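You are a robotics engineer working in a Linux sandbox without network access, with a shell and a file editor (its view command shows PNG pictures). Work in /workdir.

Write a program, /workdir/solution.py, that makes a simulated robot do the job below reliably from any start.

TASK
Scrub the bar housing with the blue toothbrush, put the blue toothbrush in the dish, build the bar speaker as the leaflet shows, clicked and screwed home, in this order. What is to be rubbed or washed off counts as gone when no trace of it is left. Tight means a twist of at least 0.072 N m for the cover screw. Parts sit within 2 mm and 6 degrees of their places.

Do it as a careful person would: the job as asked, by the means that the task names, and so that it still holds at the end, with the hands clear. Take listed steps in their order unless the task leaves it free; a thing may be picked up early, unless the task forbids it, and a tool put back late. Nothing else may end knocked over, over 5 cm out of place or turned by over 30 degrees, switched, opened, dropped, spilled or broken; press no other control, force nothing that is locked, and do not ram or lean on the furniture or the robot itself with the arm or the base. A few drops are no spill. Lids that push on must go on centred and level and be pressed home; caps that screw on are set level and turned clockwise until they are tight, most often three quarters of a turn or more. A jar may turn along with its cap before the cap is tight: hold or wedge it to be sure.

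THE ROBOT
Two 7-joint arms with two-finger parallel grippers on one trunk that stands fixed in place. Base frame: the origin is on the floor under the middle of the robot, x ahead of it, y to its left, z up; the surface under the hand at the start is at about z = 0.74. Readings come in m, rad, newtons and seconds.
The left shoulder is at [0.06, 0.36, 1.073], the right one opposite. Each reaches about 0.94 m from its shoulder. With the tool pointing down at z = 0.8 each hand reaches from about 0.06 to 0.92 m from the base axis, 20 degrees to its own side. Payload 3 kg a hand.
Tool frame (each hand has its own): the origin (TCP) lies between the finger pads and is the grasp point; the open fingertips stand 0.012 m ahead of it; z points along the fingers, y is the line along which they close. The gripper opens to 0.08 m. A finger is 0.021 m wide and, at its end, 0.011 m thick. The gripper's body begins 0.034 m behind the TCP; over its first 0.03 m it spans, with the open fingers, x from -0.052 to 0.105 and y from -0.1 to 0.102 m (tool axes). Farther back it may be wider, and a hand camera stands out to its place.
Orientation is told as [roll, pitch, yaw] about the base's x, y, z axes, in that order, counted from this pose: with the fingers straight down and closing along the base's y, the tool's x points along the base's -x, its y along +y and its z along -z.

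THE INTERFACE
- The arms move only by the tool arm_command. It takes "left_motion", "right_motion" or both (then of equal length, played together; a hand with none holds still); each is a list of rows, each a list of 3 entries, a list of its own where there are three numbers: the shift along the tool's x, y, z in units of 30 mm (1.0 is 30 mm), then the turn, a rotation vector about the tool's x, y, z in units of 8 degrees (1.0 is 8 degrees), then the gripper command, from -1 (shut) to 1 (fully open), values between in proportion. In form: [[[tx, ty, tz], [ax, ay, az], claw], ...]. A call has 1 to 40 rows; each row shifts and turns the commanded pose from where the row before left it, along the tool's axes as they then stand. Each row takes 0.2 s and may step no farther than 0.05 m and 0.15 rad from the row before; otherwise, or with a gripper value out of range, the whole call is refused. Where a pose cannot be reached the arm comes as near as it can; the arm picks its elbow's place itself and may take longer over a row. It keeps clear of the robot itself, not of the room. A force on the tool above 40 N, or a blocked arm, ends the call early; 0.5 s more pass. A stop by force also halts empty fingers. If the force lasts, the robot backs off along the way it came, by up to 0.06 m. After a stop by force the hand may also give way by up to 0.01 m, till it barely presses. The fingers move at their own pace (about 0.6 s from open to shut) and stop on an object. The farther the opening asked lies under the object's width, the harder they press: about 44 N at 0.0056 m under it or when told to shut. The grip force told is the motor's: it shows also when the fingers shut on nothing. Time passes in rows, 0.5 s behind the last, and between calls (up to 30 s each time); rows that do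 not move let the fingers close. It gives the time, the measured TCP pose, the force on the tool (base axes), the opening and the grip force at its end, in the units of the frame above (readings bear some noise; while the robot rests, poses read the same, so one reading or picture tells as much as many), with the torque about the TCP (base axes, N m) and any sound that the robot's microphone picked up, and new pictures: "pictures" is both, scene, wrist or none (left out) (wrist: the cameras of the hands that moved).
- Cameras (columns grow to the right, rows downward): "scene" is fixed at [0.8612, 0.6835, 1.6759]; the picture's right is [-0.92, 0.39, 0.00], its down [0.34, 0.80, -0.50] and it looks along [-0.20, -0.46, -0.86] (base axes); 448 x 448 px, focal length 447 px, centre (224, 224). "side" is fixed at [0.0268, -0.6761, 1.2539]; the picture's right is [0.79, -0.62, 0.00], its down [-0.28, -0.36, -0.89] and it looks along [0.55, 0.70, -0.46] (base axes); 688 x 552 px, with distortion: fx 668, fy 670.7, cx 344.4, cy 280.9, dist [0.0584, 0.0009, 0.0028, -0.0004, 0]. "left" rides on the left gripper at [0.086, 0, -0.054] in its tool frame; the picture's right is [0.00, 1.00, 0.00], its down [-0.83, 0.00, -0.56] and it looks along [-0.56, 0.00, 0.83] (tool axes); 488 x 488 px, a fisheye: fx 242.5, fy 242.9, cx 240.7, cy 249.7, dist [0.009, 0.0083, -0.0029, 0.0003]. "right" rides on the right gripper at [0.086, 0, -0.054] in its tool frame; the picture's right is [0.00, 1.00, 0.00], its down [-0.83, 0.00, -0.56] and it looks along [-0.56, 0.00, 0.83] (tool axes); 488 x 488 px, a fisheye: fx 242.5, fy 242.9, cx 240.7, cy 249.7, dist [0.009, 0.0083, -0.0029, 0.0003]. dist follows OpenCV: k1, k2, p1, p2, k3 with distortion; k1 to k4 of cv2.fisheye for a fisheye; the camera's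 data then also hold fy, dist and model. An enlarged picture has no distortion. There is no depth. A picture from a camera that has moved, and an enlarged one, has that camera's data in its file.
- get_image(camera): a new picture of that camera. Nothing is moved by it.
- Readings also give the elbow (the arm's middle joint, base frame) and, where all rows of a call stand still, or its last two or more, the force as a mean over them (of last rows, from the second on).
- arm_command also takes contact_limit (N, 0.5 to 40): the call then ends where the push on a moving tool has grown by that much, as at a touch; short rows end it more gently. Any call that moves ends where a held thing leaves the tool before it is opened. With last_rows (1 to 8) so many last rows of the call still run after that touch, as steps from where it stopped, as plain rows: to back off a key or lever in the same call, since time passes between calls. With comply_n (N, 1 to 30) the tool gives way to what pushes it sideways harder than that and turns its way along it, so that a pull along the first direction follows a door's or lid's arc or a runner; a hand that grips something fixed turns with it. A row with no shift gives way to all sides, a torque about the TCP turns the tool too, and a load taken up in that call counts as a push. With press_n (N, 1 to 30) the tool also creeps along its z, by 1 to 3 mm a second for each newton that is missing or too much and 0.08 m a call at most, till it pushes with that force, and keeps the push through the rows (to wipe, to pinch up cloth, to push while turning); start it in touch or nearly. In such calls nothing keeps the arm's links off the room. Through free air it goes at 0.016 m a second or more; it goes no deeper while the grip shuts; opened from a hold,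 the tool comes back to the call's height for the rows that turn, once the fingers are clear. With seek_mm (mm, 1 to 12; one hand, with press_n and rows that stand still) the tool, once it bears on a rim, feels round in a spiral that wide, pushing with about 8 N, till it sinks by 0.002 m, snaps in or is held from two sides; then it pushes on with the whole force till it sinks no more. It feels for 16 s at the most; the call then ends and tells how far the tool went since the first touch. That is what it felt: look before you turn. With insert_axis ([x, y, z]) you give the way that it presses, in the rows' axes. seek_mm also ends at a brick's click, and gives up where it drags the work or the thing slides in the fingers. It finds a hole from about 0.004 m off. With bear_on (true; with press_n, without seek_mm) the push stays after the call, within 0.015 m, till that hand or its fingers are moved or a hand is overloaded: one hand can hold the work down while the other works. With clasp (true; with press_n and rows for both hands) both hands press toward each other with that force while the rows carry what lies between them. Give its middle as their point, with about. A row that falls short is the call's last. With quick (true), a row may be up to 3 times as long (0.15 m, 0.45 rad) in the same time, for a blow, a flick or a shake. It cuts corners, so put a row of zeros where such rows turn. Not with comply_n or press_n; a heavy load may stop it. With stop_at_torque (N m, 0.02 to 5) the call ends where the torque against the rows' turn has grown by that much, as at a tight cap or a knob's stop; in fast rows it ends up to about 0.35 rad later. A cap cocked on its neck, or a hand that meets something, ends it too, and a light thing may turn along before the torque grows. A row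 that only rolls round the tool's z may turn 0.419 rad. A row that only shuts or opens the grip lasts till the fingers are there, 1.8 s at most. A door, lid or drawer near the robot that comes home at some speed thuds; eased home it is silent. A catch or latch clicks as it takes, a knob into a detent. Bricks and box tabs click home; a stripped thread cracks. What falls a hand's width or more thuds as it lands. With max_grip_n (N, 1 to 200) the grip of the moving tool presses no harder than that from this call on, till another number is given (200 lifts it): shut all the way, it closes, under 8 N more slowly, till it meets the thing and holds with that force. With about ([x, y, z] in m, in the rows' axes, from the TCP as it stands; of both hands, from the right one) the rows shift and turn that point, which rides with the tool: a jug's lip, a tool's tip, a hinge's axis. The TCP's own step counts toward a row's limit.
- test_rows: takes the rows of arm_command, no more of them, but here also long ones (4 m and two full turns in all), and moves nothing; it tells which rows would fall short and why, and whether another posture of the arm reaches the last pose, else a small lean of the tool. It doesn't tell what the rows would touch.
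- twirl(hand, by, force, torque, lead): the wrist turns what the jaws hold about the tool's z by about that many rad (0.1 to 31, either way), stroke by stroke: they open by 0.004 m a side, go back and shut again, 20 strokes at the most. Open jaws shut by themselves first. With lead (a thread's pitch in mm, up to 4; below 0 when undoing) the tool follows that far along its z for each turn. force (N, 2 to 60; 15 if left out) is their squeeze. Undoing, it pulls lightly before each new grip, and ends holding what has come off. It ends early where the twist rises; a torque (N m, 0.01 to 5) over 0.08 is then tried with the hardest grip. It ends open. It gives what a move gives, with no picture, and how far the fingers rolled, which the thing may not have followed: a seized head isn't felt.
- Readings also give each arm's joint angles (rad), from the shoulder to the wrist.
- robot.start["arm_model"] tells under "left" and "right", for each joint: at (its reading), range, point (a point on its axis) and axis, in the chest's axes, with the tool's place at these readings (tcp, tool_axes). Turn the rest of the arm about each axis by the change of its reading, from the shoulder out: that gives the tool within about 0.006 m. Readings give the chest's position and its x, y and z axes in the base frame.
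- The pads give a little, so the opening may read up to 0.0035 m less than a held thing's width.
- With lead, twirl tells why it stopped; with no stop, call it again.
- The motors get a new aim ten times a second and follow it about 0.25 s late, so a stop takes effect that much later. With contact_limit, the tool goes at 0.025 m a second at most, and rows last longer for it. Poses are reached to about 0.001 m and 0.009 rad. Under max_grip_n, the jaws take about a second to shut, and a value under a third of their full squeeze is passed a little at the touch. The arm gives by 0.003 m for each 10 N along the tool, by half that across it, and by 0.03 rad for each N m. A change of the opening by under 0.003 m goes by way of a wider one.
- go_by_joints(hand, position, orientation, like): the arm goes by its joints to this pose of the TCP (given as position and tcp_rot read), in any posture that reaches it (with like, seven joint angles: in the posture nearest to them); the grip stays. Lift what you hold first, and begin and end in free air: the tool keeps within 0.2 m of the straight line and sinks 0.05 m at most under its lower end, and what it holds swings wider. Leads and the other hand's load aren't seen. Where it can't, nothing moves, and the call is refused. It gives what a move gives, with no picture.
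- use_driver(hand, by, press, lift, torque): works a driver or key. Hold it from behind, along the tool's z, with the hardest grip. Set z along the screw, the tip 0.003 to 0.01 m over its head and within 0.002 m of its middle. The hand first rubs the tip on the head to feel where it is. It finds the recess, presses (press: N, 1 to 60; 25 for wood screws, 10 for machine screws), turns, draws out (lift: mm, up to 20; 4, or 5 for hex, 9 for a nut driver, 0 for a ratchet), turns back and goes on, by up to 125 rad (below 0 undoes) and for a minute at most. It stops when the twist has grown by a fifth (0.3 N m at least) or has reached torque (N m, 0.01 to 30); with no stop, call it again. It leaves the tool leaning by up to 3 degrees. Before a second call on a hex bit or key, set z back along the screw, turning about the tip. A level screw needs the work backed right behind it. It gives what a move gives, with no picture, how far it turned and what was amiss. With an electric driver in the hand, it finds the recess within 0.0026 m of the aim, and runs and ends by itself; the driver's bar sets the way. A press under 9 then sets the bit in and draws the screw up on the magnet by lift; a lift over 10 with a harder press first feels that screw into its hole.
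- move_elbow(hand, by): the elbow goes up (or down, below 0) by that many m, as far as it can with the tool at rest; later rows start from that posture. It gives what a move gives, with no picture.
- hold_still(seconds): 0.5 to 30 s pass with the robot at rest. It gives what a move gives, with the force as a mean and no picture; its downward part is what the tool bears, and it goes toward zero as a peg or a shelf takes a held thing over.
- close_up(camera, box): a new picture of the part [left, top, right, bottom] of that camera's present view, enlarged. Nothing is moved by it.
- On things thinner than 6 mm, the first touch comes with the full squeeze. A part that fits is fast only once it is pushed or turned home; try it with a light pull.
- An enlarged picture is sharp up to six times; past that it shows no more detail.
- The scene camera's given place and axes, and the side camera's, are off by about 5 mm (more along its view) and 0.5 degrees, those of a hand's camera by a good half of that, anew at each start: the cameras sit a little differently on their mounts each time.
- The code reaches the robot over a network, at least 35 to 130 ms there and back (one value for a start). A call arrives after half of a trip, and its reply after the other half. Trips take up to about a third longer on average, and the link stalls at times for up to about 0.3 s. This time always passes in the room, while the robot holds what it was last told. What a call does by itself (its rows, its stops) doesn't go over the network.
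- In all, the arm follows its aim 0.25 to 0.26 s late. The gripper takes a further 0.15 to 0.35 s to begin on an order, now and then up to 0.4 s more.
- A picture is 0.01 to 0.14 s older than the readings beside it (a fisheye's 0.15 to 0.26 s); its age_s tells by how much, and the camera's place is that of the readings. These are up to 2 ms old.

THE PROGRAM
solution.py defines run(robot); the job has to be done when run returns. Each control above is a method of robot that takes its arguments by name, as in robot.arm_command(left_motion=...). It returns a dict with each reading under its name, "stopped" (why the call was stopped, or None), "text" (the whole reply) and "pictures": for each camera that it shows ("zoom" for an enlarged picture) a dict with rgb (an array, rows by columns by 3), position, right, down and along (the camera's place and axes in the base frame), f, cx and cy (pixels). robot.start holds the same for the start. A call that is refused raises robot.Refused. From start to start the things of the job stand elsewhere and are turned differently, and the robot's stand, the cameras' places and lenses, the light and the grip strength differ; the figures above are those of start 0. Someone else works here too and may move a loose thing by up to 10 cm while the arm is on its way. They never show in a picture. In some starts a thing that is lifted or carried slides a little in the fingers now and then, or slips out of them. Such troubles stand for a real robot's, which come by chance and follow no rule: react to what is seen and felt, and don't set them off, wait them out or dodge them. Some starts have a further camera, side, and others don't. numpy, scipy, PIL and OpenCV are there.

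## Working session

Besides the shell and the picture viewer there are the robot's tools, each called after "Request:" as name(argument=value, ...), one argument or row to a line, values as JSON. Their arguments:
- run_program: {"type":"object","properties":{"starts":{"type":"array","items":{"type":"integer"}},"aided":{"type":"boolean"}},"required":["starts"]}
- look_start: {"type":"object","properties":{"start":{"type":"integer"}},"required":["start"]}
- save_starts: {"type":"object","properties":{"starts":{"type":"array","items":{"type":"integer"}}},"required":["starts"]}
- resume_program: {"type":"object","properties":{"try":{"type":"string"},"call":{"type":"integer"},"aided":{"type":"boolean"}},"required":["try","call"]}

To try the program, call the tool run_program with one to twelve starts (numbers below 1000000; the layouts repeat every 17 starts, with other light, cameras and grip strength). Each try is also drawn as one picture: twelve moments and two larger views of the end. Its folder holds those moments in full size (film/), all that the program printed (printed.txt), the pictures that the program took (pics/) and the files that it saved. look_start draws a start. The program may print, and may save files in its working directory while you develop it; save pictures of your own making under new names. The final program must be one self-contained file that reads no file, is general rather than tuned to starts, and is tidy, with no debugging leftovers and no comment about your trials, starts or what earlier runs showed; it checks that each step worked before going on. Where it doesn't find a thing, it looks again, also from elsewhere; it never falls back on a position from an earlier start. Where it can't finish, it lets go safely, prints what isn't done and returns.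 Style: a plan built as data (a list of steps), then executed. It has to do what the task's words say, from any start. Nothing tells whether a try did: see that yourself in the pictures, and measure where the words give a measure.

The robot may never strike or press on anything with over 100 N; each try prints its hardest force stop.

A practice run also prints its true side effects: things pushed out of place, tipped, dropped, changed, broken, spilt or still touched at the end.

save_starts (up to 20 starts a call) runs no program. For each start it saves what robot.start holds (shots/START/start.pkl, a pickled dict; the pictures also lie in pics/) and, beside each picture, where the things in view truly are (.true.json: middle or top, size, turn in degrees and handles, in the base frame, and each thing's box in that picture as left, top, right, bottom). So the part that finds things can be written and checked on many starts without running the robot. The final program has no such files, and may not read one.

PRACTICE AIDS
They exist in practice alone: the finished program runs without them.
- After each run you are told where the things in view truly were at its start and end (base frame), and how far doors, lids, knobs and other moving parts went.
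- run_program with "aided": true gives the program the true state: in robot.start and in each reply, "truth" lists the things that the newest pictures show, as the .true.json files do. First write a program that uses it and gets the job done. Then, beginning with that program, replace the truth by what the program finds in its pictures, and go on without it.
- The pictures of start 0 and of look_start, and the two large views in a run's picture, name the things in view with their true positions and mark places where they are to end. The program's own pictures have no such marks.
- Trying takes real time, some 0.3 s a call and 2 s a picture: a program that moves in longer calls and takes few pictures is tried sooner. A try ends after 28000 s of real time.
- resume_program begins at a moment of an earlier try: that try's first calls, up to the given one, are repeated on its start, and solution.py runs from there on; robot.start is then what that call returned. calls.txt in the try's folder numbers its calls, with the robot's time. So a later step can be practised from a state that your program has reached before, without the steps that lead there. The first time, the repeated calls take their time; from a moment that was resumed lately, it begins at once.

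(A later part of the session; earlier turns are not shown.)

```bash
cd /workdir; cat src/7_bench.py
```

```text
# ---------------------------------------------------------------------------------------------------------------------
# Finding, taking and setting down

LOOSE = [(COVER, 1), (DISH, 1), (BOARD, 1), (BRUSH, 1), (BATTERY, 1), (TUBE, 2), (DRIVER, 2), (CLAMP, 2), (GASKET, 2),
         (PLUG, 1), (FOOT, 2), (SCREW, 4)]
WORK_AREA = np.array([(-140, -620), (480, 600)])  # around the housing
BACKGROUND = np.array([(200, -400), (600, 400)])
TALLEST, LOW = 235, 25  # the heights of the tallest thing that may stand on the mat, and of the usual ones


@dataclass(frozen=True)
class Seat:
    """Where a kind belongs on a base, how hard it is pushed home, and from how high at the most it is let go."""
    kind: Kind
    base: Kind
    place: tuple
    push: float = 3
    clicks: bool = False
    drop: float = 0
    slack: float = 1.2  # how far above its place it may be felt to stop
    play: float = 3.5  # how far to the side it may be seen to sit
    leeway: tuple = ((pose(), 0),)  # changes of the place that will do, with their costs

    def goals(self, base):
        turns = [pose(yaw=yaw) for yaw in np.arange(self.kind.turns) * 360 / self.kind.turns]
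        poses, costs = zip(*[(raised(base.pose @ frame(self.place) @ change @ turn, self.drop), cost)
                             for change, cost in self.leeway for turn in turns])
        return Goals(np.array(poses), np.array(costs, float))


class Bench:
    """What is known of the bench, and the two arms that work at it."""

    def __init__(self, robot):
        self.left, self.right = Arm(robot, "left"), Arm(robot, "right")
        self.bodies = []  # all that is known to be there
        self.mounted = []  # the housing, and what moves with it
        self.leads = []  # doubtful sightings
        self.litter = Relief([], BENCH)  # whatever else is seen on the mat
        self.shunned = []  # tool poses of the grasps that the present step has tried
        self.unfit = []  # what the present try has found and cannot take
        self.veer = 0  # the yaw that is added to all looks, so that each try of a step sees things from elsewhere
        self.ground = TABLE + TALLEST  # until the tall things are known, they may be anywhere
        self.area = None

    def one(self, kind):
        for body in [*self.mounted, *self.bodies]:
            if body.kind is kind:
                return body
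        raise Setback(f"the {kind.name} is missing")

    def without(self, *bodies):
        return [body for body in self.bodies if body not in bodies]

    def arms_for(self, point):
        """Both arms, first the one on the point's side of the housing."""
        middle = self.mounted[0].middle[1] if self.mounted else 0
        return [self.left, self.right][::1 if point[1] > middle - 1 else -1]

    def park(self, arm):
        goal = frame(arm.shoulder * (1, 1.7, 1) + (450, 0, -20)) @ DOWN
        if norm(arm.tool[:3, 3] - goal[:3, 3]) > 20:
            self.move(arm, goal)

    def travel(self, arm, goal):
        """Bring the tool to the goal, with the other arm out of the way."""
        self.park(self.right if arm is self.left else self.left)
        self.move(arm, goal)

    def move(self, arm, goal):
        """Go straight up, over all that is in the way, and straight down to the goal."""
        relief = Relief(self.without(arm.load), BENCH, self.ground)
        if arm.sagging:
            clear = raised(arm.aim, max(45 - arm.room(relief, arm.aim, 40), 0))
            if np.isfinite(arm.strain(clear)):
                arm.follow([clear])
                arm.straighten()
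        way = arm.way_to(goal)
        lack = np.maximum(16 - arm.room(relief, way, 20), 0)
        way[:, 2, 3] = arched(way[:, 2, 3] + lack)
        arm.follow(map(arm.within_reach, [way[0]] * 3 * int(lack[0] > 1) + list(way[1:])), rest=1)
        if lack[-1] > 1 and arm.feel_down(goal, 5, 6):
            arm.rise(15)
            raise Setback(f"the {arm.name} hand met something on its way down")
        if arm.sagging and arm.room(relief, goal, 40) > 40:
            arm.straighten()

    def look(self, arm, point, size, distance=None, yaw=0, lean=0):
        others = self.without(arm.load)
        screens = [body for body in others if body.gap(point) > 1]
        distance = max(distance or max(170, 0.9 * size), 270 if arm.load else 0)
        relief = Relief(others, BENCH, self.ground)
        self.travel(arm, vantage(arm, point, distance, yaw + self.veer, lean, relief, screens))
        view = arm.picture(point, size)
        view.hand += [replace(arm.load)] if arm.load else []
        return view

    def examine(self, arm, body, turn=0):
        """Pictures from above and from the side: of the body, or of both its ends if it is long."""
        size, yaw = np.clip(2 * body.shape.radius + 50, 90, 150), arm.yaw + turn
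        ends = [150, -150] if body.shape.radius > 150 else [0]
        return [self.look(arm, carried(body.pose, (0, end, body.shape.middle[2] + 5)), size, 140, yaw, lean)
                for end, leans in zip(ends, [(35, 0), (0, 35)]) for lean in leans]

    def find_housing(self):
        """Look for the housing from where the hands are, then from other places."""
        area = np.array([(250, -450), (900, 450)])
        views = [arm.picture(arm.tool[:3, 3] * (1, 0.5, 0) + UP * TABLE, 560) for arm in (self.left, self.right)]
        for point in [None, *(np.array([x, y, TABLE]) for x in (450, 620) for y in (120, -120))]:
            if point is not None:
                views.append(self.look(self.arms_for(point)[0], point, 500, 400))
            for fit in search(FULL_NEST, views, [(TABLE, area)], [])[:1]:
                if fit.good:
                    self.mounted = [Body(HOUSING, fit.body.pose @ pose(yaw=180 * (fit.body.pose[0, 0] < 0)))]
                    self.bodies = [Body(NEST, fit.body.pose), *self.mounted]
                    return
        raise Setback("the housing is not to be seen")

    def survey(self, shift=(0, 0), yaw=0):
        """Pictures of the whole work area from above."""
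        places = [(x, y) for k, y in enumerate(range(440, -441, -220)) for x in (0, 270)[::(-1) ** k]]
        points = [np.r_[self.mounted[0].middle[:2] + place + shift, TABLE] for place in places]
        return [self.look(self.arms_for(point)[0], point, 340, 370, yaw) for point in points]

    def note(self, kind, count, views, area=None):
        """Search the views for that many of the kind; what is sure goes among the bodies, the rest among the leads."""
        plate = TABLE + NEST_PLATE, np.quantile(self.one(NEST).corners[:, :2], (0, 1), axis=0)
        floors = [(TABLE, self.area if area is None else area)] + [plate] * int(kind.shape.radius < 20)
        fits = search(kind, views, floors, self.bodies, count)
        sure = [fit.body for fit in fits[:count] if fit.good]
        self.bodies += sure
        self.leads += [fit.body for fit in fits if fit.body not in sure and fit.quality > 0.4 * kind.least]
        return sure

    def note_litter(self, views, low, high):
        """Note what the views show on the mat between these corners, apart from the known bodies."""
        grid = Grid(BENCH.low + np.multiply(BENCH.index(low), BENCH.cell), high, BENCH.cell)
        maps, seen = mosaic(views, ["mat"], grid, TABLE + 8, self.bodies)
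        bare = Relief(self.bodies, grid).under(grid.places(), 4) == TABLE
        strange = cv2.morphologyEx((seen & bare & (maps["mat"] < 0.1)).astype(np.uint8), cv2.MORPH_OPEN, grid.disc(2))
        self.litter.heights[BENCH.index(grid.places()[seen | ~bare])] = TABLE + 16.0 * strange[seen | ~bare]
        self.litter.widened.clear()

    def calibrate(self, arm):
        """Measure the housing from several sides, and with it where the camera sits on the hand."""
        housing = self.mounted[0]
        views = [self.look(arm, carried(housing.pose, (0, arm.side * y, 20)), 150, 180, yaw, lean)
                 for y, yaw, lean in [(140, -90, 30), (140, 60, 30), (0, 0, 25), (-140, -45, 0)]]
        fit, arm.eye.mount = max((fit_mount(replace(housing, pose=housing.pose @ pose(yaw=flip)), views,
                                            [self.one(NEST)]) for flip in (0, 180)), key=lambda entry: entry[0].edges)
        if fit.edges < 0.5 or norm(change_between(MOUNT, arm.eye.mount)[3:]) > 1.3:
            arm.eye.mount = MOUNT
            raise Setback(f"the {arm.name} camera's pictures of the housing do not agree")
        housing.pose, housing.views = fit.body.pose, housing.views + tuple(views)

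    def look_around(self):
        self.ground = TABLE + TALLEST
        self.find_housing()
        views = self.survey()
        self.area = mat_area(views, self.mounted[0].middle[:2] + WORK_AREA)
        for kind, area in [(TOOL_BLOCK, self.area), (LEAFLET, self.mounted[0].middle[:2] + BACKGROUND)]:
            if not self.note(kind, 1, views, area):
                views += self.survey((40, 60), -120)
                if not self.note(kind, 1, views, area):
                    raise Setback(f"the {kind.name} is not to be seen")
        self.note_drivers(views)
        self.ground, self.leads = TABLE + LOW, []
        views.append(self.look(self.right, self.one(TOOL_BLOCK).pose[:3, 3] + (52, 0, 0), 260, 280, 180))
        self.calibrate(self.right)
        self.calibrate(self.left)
        self.area = mat_area(views, self.area + [[-15], [15]])
        self.refit(self.one(TOOL_BLOCK), views, (2, 2, 0, 0, 0, 1))
        self.note_drivers(views)
        self.refit(self.one(LEAFLET), views, (3, 4, 0, 0, 0, 1))
        for kind, count in LOOSE:
            self.note(kind, count, views)
        self.note_litter(views, *self.area)

    def note_drivers(self, views):
        """Tell by their colours in which of the block's two holes each driver stands."""
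        stand = self.one(TOOL_BLOCK)
        orders = [[Body(kind, stand.pose @ pose(yaw=flip) @ pose(0, y, 6)) for kind, y in
                   [(ELECTRIC_DRIVER, 42), (HAND_DRIVER, -42)]] for flip in (0, 180)]
        drivers = max(orders, key=lambda order: sum(view.colour_match(body, body.pose[None], [])[0][0]
                                                    for body in order for view in views))
        stand.pose = drivers[0].pose @ pose(0, -42, -6)
        self.bodies = [body for body in self.bodies if body.kind not in (ELECTRIC_DRIVER, HAND_DRIVER)] + drivers

    def refit(self, body, views, spread=(1.2, 1.2, 0, 0, 0, 0.3)):
        """Measure a known body anew; all that is mounted moves as one."""
        fit = measure([Guess(body, spread)], views, self.without(body))
        if fit.good:
            change = fit.body.pose @ inv(body.pose)
            for moved in self.mounted if body in self.mounted else [body]:
                moved.pose = change @ moved.pose
        return fit.good

    def floors(self, point, reach, *without):
        """The heights of the wide surfaces within that reach of the point, the widest first."""
        wide = [body for body in self.without(*without) if body.shape.radius > 100 and body.kind is not LEAFLET]
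        heights = Relief(wide, around(point, reach, 1)).heights
        levels, counts = np.unique(heights // 4, return_counts=True)
        return [float(np.median(heights[heights // 4 == levels[k]])) for k in np.argsort(-counts)
                if counts[k] > 0.04 * heights.size]

    def inspect(self, lead, reach):
        """Look down on the lead's place; returns the thing, if it is within that reach, as one of the bodies."""
        self.bodies, kind = self.without(lead), lead.kind
        size = 2 * (kind.shape.radius + reach) + 30
        view = self.look(self.arms_for(lead.middle)[0], lead.middle, size)
        area = np.clip(lead.middle[:2] + [[-reach], [reach]], *self.area)
        fits = search(kind, [view], [(floor, area) for floor in self.floors(lead.middle, reach)], self.bodies)
        found = [fit.body for fit in fits[:1] if fit.good]
        self.bodies += found
        self.note_litter([view], lead.middle - size / 2, lead.middle + size / 2)
        return found[0] if found else None

    def find(self, kind, first=None):
        """A loose thing of this kind, seen from close by. Looks where it was, then around there, then everywhere."""
        for everywhere in (False, True):
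            if everywhere:
                self.note(kind, 1, self.survey((45, -self.veer / 2), -150))
            known = [body for body in self.without(*self.mounted, *self.unfit) if body.kind is kind]
            for lead in sorted(known, key=lambda body: body is not first):
                body = self.inspect(lead, 15)
                if not body and (lead := self.inspect(lead, 115)):
                    body = self.inspect(lead, 15)
                if body:
                    return body
            for lead in [lead for lead in self.leads if lead.kind is kind]:
                self.leads.remove(lead)
                if body := self.inspect(lead, 15):
                    return body
        raise Setback(f"the {kind.name} is not to be seen")

    def choose_grasp(self, body, goals, shunned):
        """The arm that is to take the body to one of the goals, and its grasp; or None."""
        site = Site(self.bodies, body.middle, self.litter)
        goal_site = Site(self.without(body), goals.poses[0, :3, 3], self.litter)
        for arm in self.arms_for(body.middle):
            if grasp := best_grasp(arm, body, site, goals, goal_site, shunned):
                return arm, grasp

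    def look_again(self, arm, body):
        """Measure the body anew, with a further picture from where the hand is."""
        view, others = arm.picture(body.middle, min(2 * body.shape.radius + 30, 160)), self.without(body)
        floor = self.floors(body.middle, 4, body)[0]
        guesses = [Guess(body, (1, 1, 1, 1, 1, 0 if spins(body.kind, body.pose) else 2), None, 0.88, TABLE),
                   *ways_to_lie(body, floor, 1, 2), *other_rests(body, floor)]
        fit = measure(guesses, [*body.views, view], others, tries=6)
        if not refine(Guess(fit.body, np.zeros(6)), [view], others).good:
            body.views = ()
            raise Setback(f"the {body.kind.name} is no longer where it was seen")
        body.pose, body.views = fit.body.pose, (*body.views, view)

    def take(self, body, goals):
        """Take hold of the body in a way that suits the goals; returns the arm that holds it, or None if none can."""
        shunned = list(self.shunned)
        for _ in range(3):
            if not (choice := self.choose_grasp(body, goals, shunned)):
                return None
            (arm, grasp), seen = choice, body.pose
            self.shunned.append(body.pose @ grasp.before)
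            arm.open(grasp.opening)
            self.travel(arm, raised(body.pose @ grasp.before, 40))
            self.look_again(arm, body)
            if norm(change_between(seen, body.pose) / (2, 2, 2, 4, 4, 4)) < 1:
                break
        tool, body.views = body.pose @ grasp.before, ()
        arm.follow([raised(tool, 30)])
        touched = arm.feel_down(tool, 5, 4)
        if touched and (arm.tool - tool)[2, 3] > 2:
            arm.rise(30)
            raise Setback(f"a finger met something beside the {body.kind.name}")
        if not touched and norm(arm.tool[:3, 3] - tool[:3, 3]) > 1.0:
            arm.follow([tool])
        off = change_between(np.eye(4), inv(arm.tool) @ tool) * (1, 0, 1, 0, 1, 0)
        arm.shut(grasp.grip.force)
        if not -3.5 < arm.opening - grasp.grip.width < 2:
            arm.open(grasp.opening)
            arm.rise(30)
            raise Setback(f"the fingers missed the {body.kind.name}")
        arm.load, arm.hold = body, nudged(np.eye(4), off) @ inv(grasp.after)
        arm.width, arm.origin = grasp.grip.width, arm.tool @ arm.hold
        return arm

    def check_hold(self, arm, view):
        """Measure how the load sits in the fingers: as before, squared up by the pads, or after sliding in them."""
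        pads, skew = view.tool @ pose(z=8), np.degrees(np.arcsin(arm.hold[1, 2] * np.sign(arm.hold[2, 2])))
        guesses = []
        for share in np.linspace(0, 1, int(abs(skew) / 3) + 1):
            body = replace(arm.load, pose=pads @ pose(roll=share * skew) @ pose(z=-8) @ arm.hold)
            guesses += [Guess(body, (0.5, 0.3 + abs(skew) / 20, 0.15, 1, 1.2, 1), pads),
                        Guess(body, (3, 0.4, 3, 2, 6, 2), pads, odds=0.7)]
        fit = measure(guesses, [view], [], len(guesses))
        if fit.edges < 0.4:
            slid = [Guess(replace(arm.load, pose=pads @ pose(pitch=pitch) @ pose(z=-8) @ arm.hold),
                          (4, 0.5, 4, 3, 5, 3), pads) for pitch in range(-30, 31, 15)]
            fit = max(fit, measure(slid, [view], []), key=lambda fit: fit.edges)
        if fit.edges > 0.35:
            arm.hold = inv(view.tool) @ fit.body.pose
            arm.load.pose = arm.tool @ arm.hold
        return fit.edges > 0.35

    def lack(self, arm, tool, side, below):
        """By how much the tool pose must be raised for the fingers and the load to have that much room."""
        relief = Relief(self.without(arm.load), around(carried(tool, arm.hold[:3, 3]), arm.load.shape.radius + 90, 0.5))
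        return below - relief.headroom(arm.tips(tool), side)

    def best_goal(self, arm, goals):
        site = Site(self.without(arm.load), goals.poses[0, :3, 3], self.litter)
        for ease in (0, 3):
            grip, width = inv(arm.hold) @ pose(z=-ease), arm.width - ease
            cost, goal = goals.best(arm, grip, arm.posture(arm.tool)[2], width, site)
            if np.isfinite(cost):
                return goal
        raise Setback(f"the {arm.load.kind.name} cannot be set down as it is held")

    def let_go(self, arm):
        arm.ease()
        arm.open(max(arm.opening + 3.3, arm.width + 2))
        arm.rise(52)

    def put_back(self, arm):
        """Set the load down where it was taken."""
        tool = arm.origin @ inv(arm.hold)
        self.travel(arm, raised(tool, 20))
        arm.feel_down(raised(tool, -2), 3)
        self.let_go(arm)

    def clutter(self, *without):
        """A relief of all but these bodies, in which the litter and the table beyond the mat stand out as well."""
        relief, places = Relief(self.without(*without), BENCH), BENCH.places()[..., :2]
        relief.heights = np.maximum(relief.heights, self.litter.heights)
        relief.heights[((places < self.area[0]) | (places > self.area[1])).any(-1)] += 10
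        return relief

    def free_spot(self, arm):
        """A place on the mat that is within easy reach of the arm and has much room around it."""
        places, heights = BENCH.places(TABLE), self.clutter().heights
        room = np.min([BENCH.cell * cv2.distanceTransform((heights < TABLE + high).astype(np.uint8), cv2.DIST_L2, 3)
                       - more for high, more in [(1, 0), (25, 50), (60, 130)]], axis=0)
        worth = np.minimum(room, 70) - 0.1 * np.abs(norm((places - arm.shoulder)[..., :2], axis=-1) - 450)
        return places[np.unravel_index(worth.argmax(), worth.shape)]

    def set_aside(self, body):
        """Move the body to a free spot: upright if the hand can turn it so far, else with its top toward the robot.
        Returns whether a hand could take it."""
        arm = self.arms_for(body.middle)[0]
        spot = self.free_spot(arm)
        self.note_litter([self.look(arm, spot, 260)], spot - 130, spot + 130)
        spot = self.free_spot(arm)
        poses = np.array([frame(spot) @ pose(yaw=yaw) @ resting(body.kind, rest)
                          for rest in body.kind.rests for yaw in range(0, 360, 15)])
        goals = Goals(poses, angle_between(poses[:, :3, 2], UP - (0.4, 0, 0)) / 12)
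        if not (arm := self.take(body, goals)):
            return False
        goal = self.best_goal(arm, goals)
        self.travel(arm, raised(goal, 15) @ inv(arm.hold))
        self.check_hold(arm, arm.picture(body.middle, 2 * min(body.shape.radius, 50) + 50))
        arm.feel_down(raised(goal, -3) @ inv(arm.hold))
        self.let_go(arm)
        return True
```

```bash
cd /workdir; cat src/5_arms.py src/6_plans.py
```

```text
# ---------------------------------------------------------------------------------------------------------------------
# The arms

DOWN = pose(pitch=180)
UPPER_ARM, FOREARM, REACH = 327, 392.5, 712
FLANGE, WRIST = 207, 88  # from the TCP back along the tool, and from there across to the wrist


class Setback(Exception):
    """Something went otherwise than planned; the step may be tried again."""


def box_skin(low, high, spacing):
    axes = [np.linspace(a, b, int(np.ceil((b - a) / spacing)) + 1) for a, b in zip(low, high)]
    points = np.stack(np.meshgrid(*axes), -1).reshape(-1, 3)
    return points[((points == low) | (points == high)).any(1)]


FINGER_SKIN = np.vstack([box_skin((-9, 0, -4), (9, 11.5, 12), 2.3), box_skin((-10.5, 0, -34), (10.5, 25, -4), 3.5)])
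PALM_BOX, CAMERA_BOX = ((-22, -103, -112), (22, 103, -34)), ((75, -18, -84), (111, 18, -47))
HAND_SKIN = np.vstack([box_skin(*PALM_BOX, 12), box_skin(*CAMERA_BOX, 12),
                       box_skin((-51, -16, -80), (-27, 16, -42), 12), box_skin((22, -10, -100), (80, 10, -65), 20),
                       box_skin((10, -75, -160), (75, -10, -115), 22),
                       *(circle(44, z) for z in range(-210, -100, 25))])
HAND_CORNERS = np.vstack([box_skin(*box, 300) for box in (PALM_BOX, CAMERA_BOX)])
BOWL = np.vstack([circle(1, 0), circle(0.87, -0.5), circle(0.5, -0.87)[::2], [(0, 0, -1)]])
# Balls along the forearm, which bulges inward: their share of the way from wrist to elbow, offset and radius.
FOREARM_BALLS = np.array([*((share / 10, 0, 58) for share in range(7)), (0, 65, 60), (0.17, 85, 38), (0.34, 75, 38)])


def fingers(opening):
    finger = FINGER_SKIN + (0, opening / 2, 0)
    return np.vstack([finger, finger * (1, -1, 1)])


class Arm:
    """One arm with its camera. `load` is the body that it holds, and `hold` that body's pose in the tool's frame."""

    def __init__(self, robot, name):
        start = robot.start
        chest = frame(1000 * np.array(start["chest position"]), np.transpose(start["chest axes"]))
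        self.robot, self.name, self.reading = robot, name, start
        self.shoulder = carried(chest, 1000 * np.array(start["arm_model"][name]["point"][0]))
        self.side = np.sign(self.shoulder[1])
        self.lens = {key: start["pictures"][name][key] for key in ("f", "cx", "cy")}
        self.eye = Eye(MOUNT, mat_tint(start["pictures"][name]["rgb"]))
        self.claw, self.load, self.hold = 1.0, None, None
        self.width = None  # of the load, between the pads
        self.origin = None  # the load's pose where it was taken
        self.clicked = False  # whether the load was heard to snap in, and not to pop out again
        self.aim = self.tool  # the pose that the arm is told to hold; it follows in steps of 1 mm and half a degree

    def read(self, what):
        return np.array(self.reading[f"{self.name}_{what}"])

    @property
    def tool(self):
        return frame(1000 * self.read("position"), Rotation.from_euler("xyz", self.read("tcp_rot")).as_matrix()) @ DOWN

    @property
    def opening(self):
        return 1000 * float(self.read("opening"))

    @property
    def yaw(self):
        return np.degrees(np.arctan2(-self.tool[0, 1], self.tool[1, 1]))

    def posture(self, tools):
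        """For each tool pose, with the elbow up: the wrist, the elbow, and the last joint's turn from its middle."""
        along = tools[..., :3, 2]
        flange, elbow = tools[..., :3, 3] - FLANGE * along, self.shoulder
        for _ in range(3):
            outward = unit(np.cross(along, np.cross(flange - elbow, along)))
            wrist = flange - WRIST * outward
            span, ahead = norm(wrist - self.shoulder, axis=-1, keepdims=True), unit(wrist - self.shoulder)
            foot = np.clip((span ** 2 + UPPER_ARM ** 2 - FOREARM ** 2) / (2 * span), -UPPER_ARM, UPPER_ARM)
            upward = unit(UP - ahead * ahead[..., 2:])
            elbow = self.shoulder + foot * ahead + np.sqrt(UPPER_ARM ** 2 - foot ** 2) * upward
        twist = np.degrees(np.arctan2(*(-(outward * tools[..., :3, axis]).sum(-1) for axis in (1, 0))))
        return wrist, elbow, (twist + 45 * self.side + 180) % 360 - 180

    def strain(self, tools):
        """What each tool pose costs in reach and in the last joint's turn; infinite where the arm cannot take it."""
        wrist, _, twist = self.posture(tools)
        spare = REACH - norm(wrist - self.shoulder, axis=-1)
        cost = np.maximum(25 - spare, 0) / 8 + np.maximum(np.abs(twist) - 130, 0) / 10
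        return np.where((spare > 0) & (np.abs(twist) < 154), cost, np.inf)

    def within_reach(self, tool):
        """The tool pose, leaned toward the shoulder about its tip or its load's by as little as the arm needs."""
        tip = frame((tool @ self.hold if self.load else tool)[:3, 3])
        leans = np.outer(np.arange(12), np.r_[0, 0, 0, unit(np.cross(UP, self.shoulder - tip[:3, 3]))])
        tools = nudged(tip, leans) @ inv(tip) @ tool
        return tools[np.isfinite(self.strain(tools)).argmax()]

    def bulk(self, tools):
        """Points on the hand's body, the camera, the wrist and the forearm, for each tool pose."""
        wrist, elbow, _ = self.posture(tools)
        inward = self.side * unit(np.cross(elbow - wrist, tools[..., :3, 2]))
        centres = wrist[..., None, :] + FOREARM_BALLS[:, :2] @ np.stack([elbow - wrist, inward], axis=-2)
        forearm = (centres[..., None, :] + BOWL * FOREARM_BALLS[:, 2:, None]).reshape(tools.shape[:-2] + (-1, 3))
        return np.concatenate([carried(tools, HAND_SKIN), forearm], axis=-2)

    def tips(self, tools):
        """Points on the fingers and on what they hold, for each tool pose."""
        held = [carried(self.hold, np.vstack([self.load.shape.skin[0], self.load.shape.corners]))] if self.load else []
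        return carried(tools, np.vstack([fingers(self.opening), *held]))

    def room(self, relief, tools, margin):
        """How far the arm and its load could go down from each tool pose, with that margin to the sides."""
        return np.minimum(relief.headroom(self.tips(tools), margin), relief.headroom(self.bulk(tools), margin))

    def way_to(self, goal):
        """Closely spaced poses from here to the goal; the hand turns the way round that its last joint allows."""
        ends = np.array([self.aim, goal])
        swings = np.array([Rotation.align_vectors([end[:3, 2]], [-UP])[0].as_rotvec(degrees=True) for end in ends])
        level = Rotation.from_rotvec(-swings, degrees=True).as_matrix() @ ends[:, :3, :3]
        yaws, twists = np.degrees(np.arctan2(-level[:, 0, 1], level[:, 1, 1])), self.posture(ends)[2]
        yaws[1] -= 360 * np.round((np.diff(yaws) - np.diff(twists))[0] / 360)
        stops = np.c_[ends[:, :3, 3], swings, yaws]
        count = int(np.abs(np.diff(stops, axis=0) / (33, 33, 33, 6, 6, 6, 8)).max()) + 2
        return np.array([nudged(pose(yaw=stop[6]) @ DOWN, stop[:6]) for stop in np.linspace(*stops, count)])

    def call(self, control, **arguments):
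        try:
            self.reading = getattr(self.robot, control)(**arguments)
        except self.robot.Refused as refusal:
            raise Setback(f"the robot refused: {refusal}") from refusal
        for sound in re.findall("snap|pop", " ".join(re.findall("^heard: .*", self.reading["text"], re.MULTILINE))):
            self.clicked = sound == "snap"
        if self.load:
            kind, self.load.pose = self.load.kind, self.tool @ self.hold
            if self.opening < self.width / 3 or "left the" in (self.reading["stopped"] or ""):
                self.open(self.width + 2)
                raise Setback(f"the {kind.name} slipped out of the fingers")

    def command(self, rows, **options):
        """Play rows of shifts and turns in the tool's axes; returns whether a touch ended them."""
        rows = [[list(np.divide(row[:3], 30)), list(np.divide(row[3:], 8)), self.claw] for row in rows]
        for first in range(0, len(rows), 40):
            self.call("arm_command", **{f"{self.name}_motion": rows[first:first + 40]}, **options)
            stopped = self.reading["stopped"] or ""
            if "as much as was asked" in stopped or (stopped and "seek_mm" in options):
                return True
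            if stopped or "out of reach" in self.reading["text"]:
                raise Setback(f"the {self.name} arm did not get through: {stopped or 'out of reach'}")
        return False

    def follow(self, poses, step=45, rest=0, **options):
        """Go through the poses in straight lines, then wait for `rest` rows; returns whether a touch came first."""
        rows, poses = [], [self.aim, *poses]
        for here, there in zip(poses, poses[1:]):
            change = change_between(here, there)
            count = int(max(norm(change[:3]) / step, norm(change[3:]) / 8.3)) + 1
            rows += [(change.reshape(2, 3) @ axes).ravel() / count
                     for axes in nudged(here, np.outer(np.arange(count) / count, change))[:, :3, :3]]
        try:
            touched = self.command(rows + [np.zeros(6)] * rest, **options)
        finally:
            self.aim = self.tool
        miss = change_between(poses[-1], self.tool)
        if not touched and "press_n" not in options and norm(miss[3:]) < 0.8:
            trust = 0.5 if norm(poses[-1][:3, 3] - poses[0][:3, 3]) < 30 and norm(miss[:3]) < 2.5 else 0.85
            self.aim = frame(trust * miss[:3]) @ poses[-1]
        return touched

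    @property
    def sagging(self):
        """Whether the upper arm has rolled so far that the elbow leaves its place on top."""
        return abs(self.read("joint angles")[2]) > 0.45

    def straighten(self):
        """Bring the elbow back on top; the tool needs some free air around it."""
        like = self.read("joint angles")
        like[:3] = (like[0] + like[2] + np.pi) % (2 * np.pi) - np.pi, like[1] * np.cos(like[2]), 0
        with suppress(self.robot.Refused):
            self.reading = self.robot.go_by_joints(hand=self.name, position=list(self.read("position")),
                                                   orientation=list(self.read("tcp_rot")), like=list(like))
        self.aim = self.tool

    def rise(self, height):
        self.follow([self.within_reach(raised(self.aim, height))])

    def feel_down(self, goal, step=2, limit=3):
        """Go slowly to the goal; returns whether a touch came first."""
        return self.follow([goal], step, contact_limit=limit)

    def line_up(self, goal, point):
        """Go over the goal at the present height; returns the goal, shifted so that this point of the tool's frame
        gets to its place although the hand is turned a little otherwise than it is told."""
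        self.follow([raised(goal, self.aim[2, 3] - goal[2, 3])], rest=1)
        return frame((goal - self.tool)[:3, :3] @ point) @ goal

    def press(self, force, poses=(), step=7, rest=8, **options):
        """Push straight down with the force, while going through the poses."""
        self.follow(poses, step, rest, press_n=force, insert_axis=list(-self.tool[2, :3]), **options)

    def ease(self):
        """Take back a push that lasts."""
        self.call("hold_still", seconds=0.5)
        force = self.read("force")
        if norm(force) > 2.5:
            self.follow([frame(force * (0.15, 0.15, 0.35)) @ self.aim])
            self.aim = self.tool

    def open(self, width):
        self.claw, self.load = min(width / 40 - 1, 1), None
        self.command([np.zeros(6)])

    def shut(self, force):
        self.claw = -1
        self.command([np.zeros(6)], max_grip_n=force)
        self.call("hold_still", seconds=0.5)

    def picture(self, point, size):
        """An enlarged picture, about `size` across, around the point."""
        self.call("hold_still", seconds=1.0)
        local = carried(inv(self.tool @ self.eye.mount), point)
        pixel = self.lens["f"] * np.arctan2(norm(local[:2]), local[2]) * unit(local[:2])
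        half = int(np.clip(self.lens["f"] * np.arctan(size / 2 / norm(local)), 40, 150))
        u, v = np.clip(pixel + (self.lens["cx"], self.lens["cy"]), half + 1, 486 - half).astype(int).tolist()
        box = [u - half, v - half, u + half, v + half]
        picture = self.robot.close_up(camera=self.name, box=box)["pictures"]["zoom"]
        axes = np.transpose([picture[axis] for axis in ("right", "down", "along")]) @ MOUNT[:3, :3].T
        return View(picture, self.eye, frame(self.tool[:3, 3], Rotation.from_matrix(axes).as_matrix()), self.opening)
# ---------------------------------------------------------------------------------------------------------------------
# Choosing where to look from and how to take hold

BENCH = Grid((150, -850), (1250, 850), 2)
FINGER_ROOM = dict(sides=[(0.5, 7), (1.5, 3), (3, 0)], least=0, enough=2.5)
BULK_ROOM = dict(sides=[(7, 6), (12, 2), (20, 0)], least=3, enough=10)
GAPS = [(5, 0), (2.5, 1.5)]  # between an open finger and the thing, and what so little costs


def tightness(relief, points, sides, least, enough):
    """The cost of the room beside and below each set of points; infinite where there is less than the least below."""
    rooms = np.array([relief.headroom(points, side) for side, _ in sides])
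    costs = 4 * (np.maximum(enough - rooms, 0) / (enough - least)) ** 2 + [[cost] for _, cost in sides]
    return np.where(rooms > least, costs, np.inf).min(0)


def slant(tools):
    return angle_between(tools[..., :3, 2], -UP)


class Site:
    """A place for the hand to work at. `litter` tells the heights of whatever else may lie there."""

    def __init__(self, bodies, point, litter):
        self.bench, self.close, self.litter = Relief(bodies, BENCH), Relief(bodies, around(point, 120, 0.5)), litter

    def admits(self, tools, opening):
        """A quick test of tool poses, by the corners of the hand and of the fingertips."""
        tips = [(x, y * (opening / 2 + out), 12) for x in (-9, 9) for y in SIGNS for out in (0, 11.5)]
        return (self.bench.headroom(carried(tools, HAND_CORNERS), 7) > BULK_ROOM["least"]) & \
            (self.close.headroom(carried(tools, tips), 0.5) > FINGER_ROOM["least"])

    def cost(self, arm, tools, opening):
        tips, bulk = carried(tools, fingers(opening)), arm.bulk(tools)
        cluttered = (self.litter.headroom(tips) < 0) | (self.litter.headroom(bulk, 6) < 0)
        return tightness(self.close, tips, **FINGER_ROOM) + tightness(self.bench, bulk, **BULK_ROOM) + 6 * cluttered


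@dataclass
class Goals:
    """Poses of which any will do for a thing, with what each costs."""
    poses: np.ndarray
    costs: np.ndarray

    def ease(self, arm, grips, twists):
        """The tool poses for each grip and goal, and their costs in open space."""
        tools = self.poses @ grips[..., None, :, :]
        turning = np.abs(arm.posture(tools)[2] - twists[..., None]) / 200
        return tools, self.costs + arm.strain(tools) + slant(tools) / 12 + turning

    def best(self, arm, grip, twist, opening, site):
        """The cost and the pose of the goal that is easiest with this grip."""
        tools, costs = self.ease(arm, grip, np.array(twist))
        within = np.isfinite(costs) & site.admits(tools, opening)
        costs[~within] = np.inf
        if within.any():
            costs[within] += site.cost(arm, tools[within], opening)
        return costs.min(), self.poses[costs.argmin()]


@dataclass
class Grasp:
    """The tool's pose in the thing's frame before and after the fingers shut, and the opening for coming down."""
    grip: Grip = None
    before: np.ndarray = None
    after: np.ndarray = None
    opening: float = 0
    cost: float = 45


@cache
def grip_poses(grip, sideways, roll, skew):
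    """The tool's poses for the grip, rolled and skewed so far about the pads' touch: before and after the fingers
    shut, and their costs. With `sideways` they include those that come from the thing's side."""
    tilts = grip.tilts + (60, -60, 75, -75, 90, -90) * sideways
    choices = np.array([(*top, *rest) for top, *rest in product(grip.tops, grip.yaws, tilts, grip.bites,
                                                                (0, 3.5, -3.5, 6.5, -6.5))])
    tops, (yaws, tilts, bites, offsets) = choices[:, :3], choices[:, 3:].T
    touches, turns, pads = np.tile(np.eye(4), (3, len(choices), 1, 1))
    turns[:, :3, :3] = Rotation.from_euler("ZY", np.c_[yaws, tilts + 180], degrees=True).as_matrix()
    touches[:, :3, 3], pads[:, :3, 3] = tops - np.outer(bites / 2, UP), np.c_[offsets, 0 * bites, bites / 2 - 12]
    costs = 4 * (1 - bites / grip.bites[0]) + (offsets / 4) ** 2 + norm(tops - grip.tops[0], axis=1) / 20
    return *(inv(grip.lying) @ touches @ pose(yaw=yaw) @ turns @ pose(roll=roll) @ pads for yaw in (skew, 0)), costs


def best_grasp(arm, body, site, goals, goal_site, shunned=()):
    """The cheapest grasp with which the arm can take the body and bring it to one of the goals, or None."""
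    best, bar = Grasp(), Grasp.cost  # the bar counts on part of the tightness at the goal that the best grasp has
    ways = [(7 * rank + 0.7 * abs(roll) + 0.3 * abs(skew), grip, roll, skew)
            for rank, grip in enumerate(body.kind.grips) for roll in (0, 5, -5, 10, -10, 15, -15)
            for skew in (grip.skews if body.pose[2] @ grip.lying[2] > 0.9 else [0])]
    for least, grip, roll, skew in sorted(ways, key=lambda way: way[0]):
        if least >= bar:
            break
        befores, afters, costs = grip_poses(grip, len(body.kind.rests) > 1, roll, skew)
        span = (grip.width + 26 * np.sin(np.radians(abs(skew)))) / np.cos(np.radians(skew))
        tools = body.pose @ befores
        twists = arm.posture(tools)[2]
        costs = least + costs + arm.strain(tools) + slant(tools) / 12 + np.abs(twists) / 200
        costs += 5 * np.any([norm(tools[:, :3, :3] - tool[:3, :3], axis=(1, 2)) < 0.4 for tool in shunned], axis=0)
        near = (costs < bar) & np.any([site.admits(tools, span + 2 * gap) for gap, _ in GAPS], axis=0)
        bounds = np.full(len(costs), np.inf)  # the costs in open space
        bounds[near] = costs[near] + goals.ease(arm, afters[near], twists[near])[1].min(-1)
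        for picks in np.array_split(np.argsort(bounds), len(bounds) // 30 + 1):
            picks = picks[bounds[picks] < bar]
            if not len(picks):
                break
            rooms = np.array([site.cost(arm, tools[picks], span + 2 * gap) + cost for gap, cost in GAPS])
            for pick, room, which in zip(picks, rooms.min(0), rooms.argmin(0)):
                if bounds[pick] + room < bar:
                    cost = costs[pick] + room + goals.best(arm, afters[pick], twists[pick], grip.width, goal_site)[0]
                    if cost < best.cost:
                        best = Grasp(grip, befores[pick], afters[pick], span + 2 * GAPS[which][0], cost)
                        bar = 0.4 * cost + 0.6 * (bounds[pick] + room)
    return best if best.grip else None


def vantage(arm, point, distance, yaw, lean, relief, bodies):
    """A tool pose from which the camera sees the point, about from that distance and yaw, and leaning so far."""
    sights = (8,) if arm.load else (24, 8)  # between the fingers' direction and the line of sight
    choices = np.array(list(product(range(0, 360, 15), (0, 15, 30), (0, 40, 90, 160), sights)))
    tools = np.array([frame(point) @ pose(pitch=-lean - more, yaw=yaw + turn) @ pose(z=distance + back, pitch=sight)
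                      @ DOWN @ frame(-MOUNT[:3, 3]) for turn, more, back, sight in choices])
    costs = np.abs((choices[:, 0] + 180) % 360 - 180) / 70 + choices[:, 1:] @ (0.15, 0.02, -0.02)
    costs += 2 * arm.strain(tools)
    best, least = None, np.inf
    for k in np.argsort(costs):
        if costs[k] >= least:
            break
        if arm.room(relief, tools[k], 20) > 15:
            marks = circle(6, 4) + point
            hidden = np.any([body.hides(marks, carried(tools[k], MOUNT[:3, 3])) for body in bodies] or [[0]], axis=0)
            if costs[k] + 12 * hidden.mean() < least:
                best, least = tools[k], costs[k] + 12 * hidden.mean()
    if best is None:
        raise Setback(f"the {arm.name} hand finds no place to look from")
    return best


def arched(heights):
    """The lowest arch that stays above these heights."""
    steps = np.arange(len(heights))
    return np.max([np.interp(steps, ends, heights[list(ends)], -np.inf, -np.inf) for ends in combinations(steps, 2)], 0)
```

```bash
cd /workdir; cat src/2_things.py; cat dev/multi; cat dev/go
```

```text
# ---------------------------------------------------------------------------------------------------------------------
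# The things. Each stands upright on z = 0 of its frame, turned as it belongs in the housing, whose length is along y.

# Ranges of red and blue against green and of brightness, as logarithms, with the mat's own taken off.
COLOURS = {
    "mat": [(-0.04, 0.05), (-0.04, 0.04), (-1.3, 0.5)],
    "tan": [(0.27, 0.44), (-0.54, -0.28), (-1.2, 0.3)],
    "dark": [(0.09, 0.25), (-0.16, -0.04), (-3.0, -0.55)],
    "grey": [(0.11, 0.18), (-0.12, -0.06), (-1.0, 0.05)],
    "white": [(0.10, 0.20), (-0.22, -0.09), (-0.4, 0.9)],
    "steel": [(0.07, 0.19), (-0.17, -0.04), (-1.0, 0.9)],
    "red": [(0.5, 1.7), (-0.35, 0.0), (-2.2, 0.2)],
    "green": [(-0.7, 0.0), (-0.66, -0.2), (-1.7, 0.2)],
    "purple": [(0.24, 0.7), (0.18, 0.8), (-1.5, 0.3)],
    "blue": [(-0.7, -0.03), (0.14, 0.8), (-1.7, 0.2)],
    "yellow": [(0.3, 0.5), (-1.5, -0.75), (-1.4, 0.2)],
}
SIGNS = (-1, 1)
QUARTERS = list(product(SIGNS, SIGNS))
ALONG_X, ALONG_Y, ANY_YAW = (90, 270), (0, 180), tuple(range(0, 360, 15))
SKEWS = (0, 12, -12, 24, -24, 36, -36)


@dataclass(eq=False)
class Grip:
    """How the pads take a thing from above: over which points, with which yaws, and how far down, best first."""
    tops: tuple
    width: float
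    yaws: tuple
    bites: tuple
    tilts: tuple = (0, 10, -10, 20, -20, 30, -30, 38, -38, 45, -45, 51, -51)
    force: float = 200
    skews: tuple = (0,)  # errors of yaw that the pads put right by turning the thing
    lying: np.ndarray = field(default_factory=pose)  # how the thing is turned for all this


@dataclass(eq=False)
class Kind:
    name: str
    shape: Shape
    turns: int = 1  # how many times in a full turn about its z it is the same; 24 stands for round
    grips: tuple = ()  # the best first
    rests: tuple = (pose(),)  # the ways in which it may lie
    least: float = 0.3  # the quality that a fit must have
    swing: float = None  # the most that it is turned, if only one of its ways round counts
    lookalikes: tuple = ()  # yaws at which it looks nearly the same


@dataclass(eq=False)
class Body:
    kind: Kind
    pose: np.ndarray
    views: tuple = ()  # the pictures that showed it where it now is

    @property
    def shape(self):
        return self.kind.shape

    @property
    def middle(self):
        return carried(self.pose, self.shape.middle)

    @property
    def corners(self):
        return carried(self.pose, self.shape.corners)

    def gap(self, points):
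        return self.shape.gap(carried(inv(self.pose), points))

    def hides(self, points, eye):
        back = inv(self.pose)
        return self.shape.hides(carried(back, points), carried(back, eye))


SCREW_PLACES = [(38.5 * i, 181 * j) for i, j in QUARTERS]
BOARD_PINS = [(0, -29), (-19, 29), (19, 29)]
NEST_PLATE, FLOOR, RIM = 7.2, 12.5, 35.0


def housing_shape():
    pieces = [block((47.8, 199.7), (9, FLOOR), "dark", lined=False), line(oblong((45.4, 197.3), FLOOR)),
              line(oblong((47.8, 199.7), RIM)), line(oblong((45.4, 197.3), RIM)),
              drum(20.7, (FLOOR, 19), "dark"), *(line(circle(radius, 19)) for radius in (18.7, 12.4, 10.5))]
    for side in SIGNS:
        pieces += [block((1.2, 199.7), (9, RIM), "dark", (46.6 * side, 0), lined=False),
                   block((47.8, 1.2), (9, RIM), "dark", (0, 198.5 * side), lined=False),
                   drum(7.5, (FLOOR, 22.5), "dark", (0, 181 * side), 6.7), line(circle(5.45, 22.5, (0, 181 * side))),
                   block((1.25, 12), (11, 21), "dark", (34.15 * side, 56))]
    for i, j in QUARTERS:
        post = (0, 118 * j + 36 * i)
        rib = [circle(radius, 24.4, span=(25, 65)) * (i, j, 1) for radius in (31.1, 33)]
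        pieces += [drum(4.9, (11, 30.8), "dark", post), drum(2.45, (30.8, 39), "dark", post),
                   block((5.85, 1.25), (11, 21), "dark", (29.55 * i, 56 + 13.3 * j))]
        for seat in (np.array([0, 118 * side, 0]) for side in SIGNS):
            pieces += [Solid(np.vstack([*rib, *(arc * (1, 1, 0.5) for arc in rib)]) + seat, "dark", lined=False),
                       line(np.vstack([rib[0], rib[1][::-1], rib[0][:1]]) + seat)]
    for at in SCREW_PLACES:
        pieces += [drum(5.45, (11, RIM), "dark", at), line(circle(2.65, RIM, at))]
    for at in BOARD_PINS:
        pieces += [drum(3.3, (11, 25.6), "dark", at), drum(1.55, (25.6, 31.2), "dark", at)]
    return Shape(*pieces)


def driver_shape():
    window = np.vstack([circle(25.15, 8.5, span=(-25, 25)), circle(19.6, 10.6, span=(-25, 25))[::-1]])
    windows = [carried(pose(yaw=yaw), window) for yaw in (0, 90, 180, 270)]
    return Shape(drum(28.95, (2.95, 3.15), "white"), drum(24.9, (0, 8.2), "steel", lined=False),
                 drum(25, (8.2, 10.4), "steel", top_radius=19.3, lined=False),
                 *(Solid(np.vstack([corners, corners - 0.2 * UP]), "dark") for corners in windows),
                 drum(17.95, (10.4, 16.3), "steel", lined=False), drum(17.95, (16.3, 23.6), "dark", lined=False),
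                 drum(16.65, (23.6, 25.85), "white"), block((1.2, 9.2), (10.8, 16.85), "white", (22.8, 0)))


def brush_shape():
    """The brush lies along y with its head at -y and its bristles down; its axis is at z = 12."""
    profile = [(-62, 2.7, 2.3), (-42, 2.7, 2.4), (-20, 4.2, 3.5), (2, 6.4, 5.4), (16, 6.3, 5.4), (28, 5.6, 4.6),
               (58, 6.6, 5.6), (78, 6.3, 5.4), (88, 4.8, 4.0), (95.5, 1.5, 1.2)]
    rings = [circle(1, 0)[:, [0, 2, 1]] * (wide, 0, high) + (0, y, 12) for y, wide, high in profile]
    head = [(side * x, y, z) for side in SIGNS for z in (9.6, 14.2)
            for x, y in [(2.7, -61), (6.2, -69), (6.2, -89.5), (3.7, -93.5)]]
    return Shape(*(Solid(np.vstack(pair), "blue" if k in (3, 6) else "white", lined=False)
                   for k, pair in enumerate(zip(rings, rings[1:]))),
                 Solid(head, "white"), block((5, 11.5), (0, 9.6), "steel", (0, -80)))


def electric_driver_shape():
    """The bit's tip is at z = 0."""
    arm = [(5.1, 1.15), (1.15, 1.15), (1.15, 5.1)]
    cross = [(i * x, j * y, 220) for i, j in [(1, 1), (-1, 1), (-1, -1), (1, -1)] for x, y in arm[::i * j]]
    panel = oblong((13.2, 36.6), 0, (0, 152.6))[:, [0, 2, 1]]
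    return Shape(pillow((20.65, 20.65), (112, 220), 5, "blue"), line(cross + cross[:1]),
                 *(line(panel + (0, 20.7 * side, 0), (0, side, 0)) for side in SIGNS),
                 Solid(np.vstack([circle(14.2, 112), circle(14.2, 93), circle(7, 86)]), "dark"),
                 Solid(np.vstack([circle(3.3, 86), circle(3.3, 7), circle(0.8, 0)]), lined=False),
                 block((9, 4), (98.2, 106.2), "red", (-22, 0)))


HOUSING = Kind("housing", housing_shape(), least=0.2)
NEST = Kind("nest", Shape(
    block((67.8, 221.8), (0, 7.2), "tan"), *(block((8, 149.7), (7.2, 21.4), "tan", (57.7 * side, 0)) for side in SIGNS),
    *(block((29.7, 9), (7.2, 21.4), "tan", (0, 210.9 * side)) for side in SIGNS),
    *(drum(3.5, (7.2, 8.6), "steel", (52 * i, 210 * j)) for i, j in QUARTERS)))
FULL_NEST = Kind("housing in its nest", Shape(
    *NEST.shape.solids, block((47.8, 199.7), (7.2, RIM), "dark", lined=False), line(oblong((47.8, 199.7), RIM))), 2)
BATTERY = Kind("battery", Shape(pillow((31.8, 11), (0, 18), 3, "purple")), 2,
               [Grip([(x, 0, 15) for x in (0, 16, -16, 22, -22)], 22, ALONG_Y, (8, 6, 4), skews=SKEWS),
                Grip([(0, 0, 15)], 63.6, ALONG_X, (8, 6, 4))])
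GASKET = Kind("gasket", Shape(
    *(Solid(np.vstack([circle(radius, z, span=(start, start + 20)) for radius in (23.9, 29) for z in (0, 5)]), "grey",
            lined=False) for start in range(0, 360, 20)),
    *(line(circle(radius, z)) for radius in (23.5, 29) for z in (0, 5))), 24, [Grip([(0, 0, 5)], 58, ANY_YAW, (4.2,))])
DRIVER = Kind("driver", driver_shape(), 1, [Grip([(0, 0, 22.8)], 36, ANY_YAW, (8, 6))], lookalikes=(0, 90, 180, 270))
BOARD = Kind("main board", Shape(
    block((25, 35), (0, 1.6), "green"), block((8, 9.75), (1.6, 14.8), "steel", (-9.1, 10)),
    block((5.1, 9.55), (1.6, 9), "white", (11, -8)), line(oblong((2.05, 6.6), 9, (11, -8))),
    *(line(circle(radius, 1.6, at)) for at in BOARD_PINS for radius in (2, 3.15))), 1,
    [Grip([(-9.1, 13, 14.8), (-9.1, 10, 14.8)], 16, ALONG_X, (9, 6.5, 4.5)),
     Grip([(-9.1, 10, 14.8)], 19.5, ALONG_Y, (9, 6.5, 4.5))])
PLUG = Kind("blue plug", Shape(block((5.95, 10.95), (6, 19.4), "blue"), block((1.8, 6), (0, 6), None),
                               block((3.9, 7), (19.4, 19.6), None)), 2,
            [Grip([(0, 0, 19.4)], 22, ALONG_Y, (10, 7), skews=SKEWS[:5]),
             Grip([(0, 0, 19.4)], 12, ALONG_X, (10, 7), skews=SKEWS[:5]),
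             Grip([(0, 0, 17.8)], 22, ALONG_Y, (0.8,), tilts=(62, -62)),  # by a corner, to right it if it lies
             Grip([(9.7, 0, 6)], 19.4, ALONG_X, (10, 8), skews=SKEWS[:5], lying=pose(pitch=90))],
            rests=(pose(), pose(pitch=90), pose(roll=90)))
CLAMP = Kind("clamp", Shape(block((7.9, 43), (13.8, 21.8), "white"),
                            *(drum(6.1, (0, 13.8), "steel", (0, 36 * side)) for side in SIGNS)), 2,
             [Grip([(0, y, 21.8) for y in (0, 15, -15)], 16, ALONG_X, (7, 5), skews=SKEWS)])
TUBE = Kind("bass tube", Shape(drum(11.45, (0, 31), "red"), line(circle(9.5, 31))), 24,
            [Grip([(0, 0, 31)], 23, ANY_YAW, (12, 8))], rests=(pose(), pose(roll=90)))
COVER = Kind("cover", Shape(
    block((47.9, 200), (4.3, 6.7), "dark"), block((27.85, 200), (6.7, 27.3), "dark"),
    block((15, 30), (27.3, 27.4), "white"), block((45, 197), (0, 4.3), None, lined=False),
    *(line(circle(3.4, 6.7, at)) for at in SCREW_PLACES), *(line(circle(4.4, 27.3, (0, 181 * side))) for side in SIGNS),
    *(line(oblong((17, 1.28), 27.3, (0, side * y))) for side in SIGNS for y in range(75, 146, 7))), 1,
    [Grip([(0, 0, 27.3)], 55.7, ALONG_X, (15, 11))], swing=90)
FOOT = Kind("rubber foot", Shape(
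    Solid(np.vstack([circle(8.9, 5.9), circle(8.9, 13.9), circle(7.95, 15.1)]), "grey"),
    Solid(np.vstack([circle(3.9, 5.9), circle(3.9, 0.8), circle(2.8, 0)]), "grey")), 24,
    [Grip([(0, 0, 14.5)], 18, ANY_YAW, (7.5, 5.5, 3.5))], rests=(pose(), pose(roll=90), pose(roll=44)))
SCREW = Kind("screw", Shape(Solid(np.vstack([circle(4.45, 9.7), circle(4.45, 12.7), circle(3.6, 13.8)]), "steel"),
                            drum(2.45, (0, 9.7), "steel"), line(circle(2.9, 13.8))), 24,
             [Grip([(0, 0, 13.8)], 9, ANY_YAW, (5, 3.8), force=20),
              Grip([(0, -7, 3.5)], 14.5, ALONG_Y, (5,), force=20, lying=pose(roll=79))], rests=(pose(), pose(roll=79)))
BRUSH = Kind("toothbrush", brush_shape(), 1, [Grip([(0, 30, 16)], 12.5, (270,), (13,), tilts=(-12,)),
                                              Grip([(0, 30, 16)], 12.5, (270,), (13, 10), tilts=(-4, 4))])
DISH = Kind("dish", Shape(
    block((32, 117), (0, 4), "white", corner=11, lined=False), line(oblong((35, 120), 16, corner=14)),
    *(block((2, 110), (0, 16), "white", (33 * side, 0), lined=False) for side in SIGNS),
    *(block((28, 2), (0, 16), "white", (0, 118 * side), lined=False) for side in SIGNS)), 2)
ELECTRIC_DRIVER = Kind("electric driver", electric_driver_shape(), 1,
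                       [Grip([(0, 0, 220)], 41.3, ALONG_X, (41,), tilts=(0,))])
TOOL_BLOCK = Kind("tool block", Shape(block((35, 95), (0, 70), "tan"),
                                      *(line(circle(4.8, 70, (0, 42 * side))) for side in SIGNS)), 2, least=0.18)
DRIVER_HOLE = (0, 42, 6)  # where the electric driver's tip rests in the block
HAND_DRIVER = Kind("hand driver", Shape(Solid(np.vstack([circle(11, 84), circle(16, 175), circle(11, 191)]), "yellow"),
                                        drum(3.3, (0, 84), None)), 24)
LEAFLET = Kind("leaflet", Shape(Solid([(x, 210 * side, z) for side in SIGNS
                                       for x, z in [(0, 0), (150, 287), (150, 286), (0.5, 0)]], "white")),
               least=0.2, swing=25)

PALM = Kind("palm", Shape(block((22, 103), (-112, -34), None), block((12, 16), (-80, -42), None, at=(-39, 0))))
FINGER = Kind("finger", Shape(
    block((9, 6), (-5.5, 12), None, at=(0, 6)),
    Solid([(x, y, z) for x in (-10.5, 10.5) for y, z in [(0, -5.5), (13, -5.5), (25, -21), (25, -34), (4, -34)]])))
MOUNT = frame((86, 0, -54), np.array([[0, 1, 0], [-0.8268, 0, -0.5625], [-0.5625, 0, 0.8268]]).T)
MOUNT_SPREAD = (2, 2, 4, 0.3, 0.3, 0.3)


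def hand_bodies(tool, opening):
    return [Body(PALM, tool), *(Body(FINGER, tool @ pose(yaw=yaw) @ pose(y=opening / 2)) for yaw in (0, 180))]
#!/bin/bash
# multi "{start: dict(wrap.run arguments)}" : dev stub with arguments for each start
bash /workdir/dev/build.sh; python3 -c "import sys; sys.path.insert(0,'/workdir/dev'); import wrap"
cat > /workdir/solution.py <<F
import sys,os; sys.path.insert(0,'/workdir/dev')
import wrap
def run(robot):
    k=$1[int(os.getcwd().split('start')[-1])]
    for n,v in k.pop('set',{}).items(): setattr(wrap.main,n,v)
    wrap.run(robot,**k)
F
#!/bin/bash
# go "wrap.run arguments": writes the dev stub ; go RUN STEP "more args": resume stub, prints try and call
bash /workdir/dev/build.sh
if [ $# -ge 2 ]; then d=$(ls -d /workdir/runs/$1*); f=$d/s$(printf %02d $2).pkl; a="state='$f',$3"
python3 -c "
import sys; sys.path.insert(0,'/workdir/dev'); import wrap,pickle; print('$(basename $d)','call',pickle.load(open('$f','rb'))[2])"
else a="$1"; python3 -c "import sys; sys.path.insert(0,'/workdir/dev'); import wrap"; fi
printf "import sys; sys.path.insert(0,'/workdir/dev')\nimport wrap\ndef run(robot): wrap.run(robot,$a)\n" > /workdir/solution.py
```

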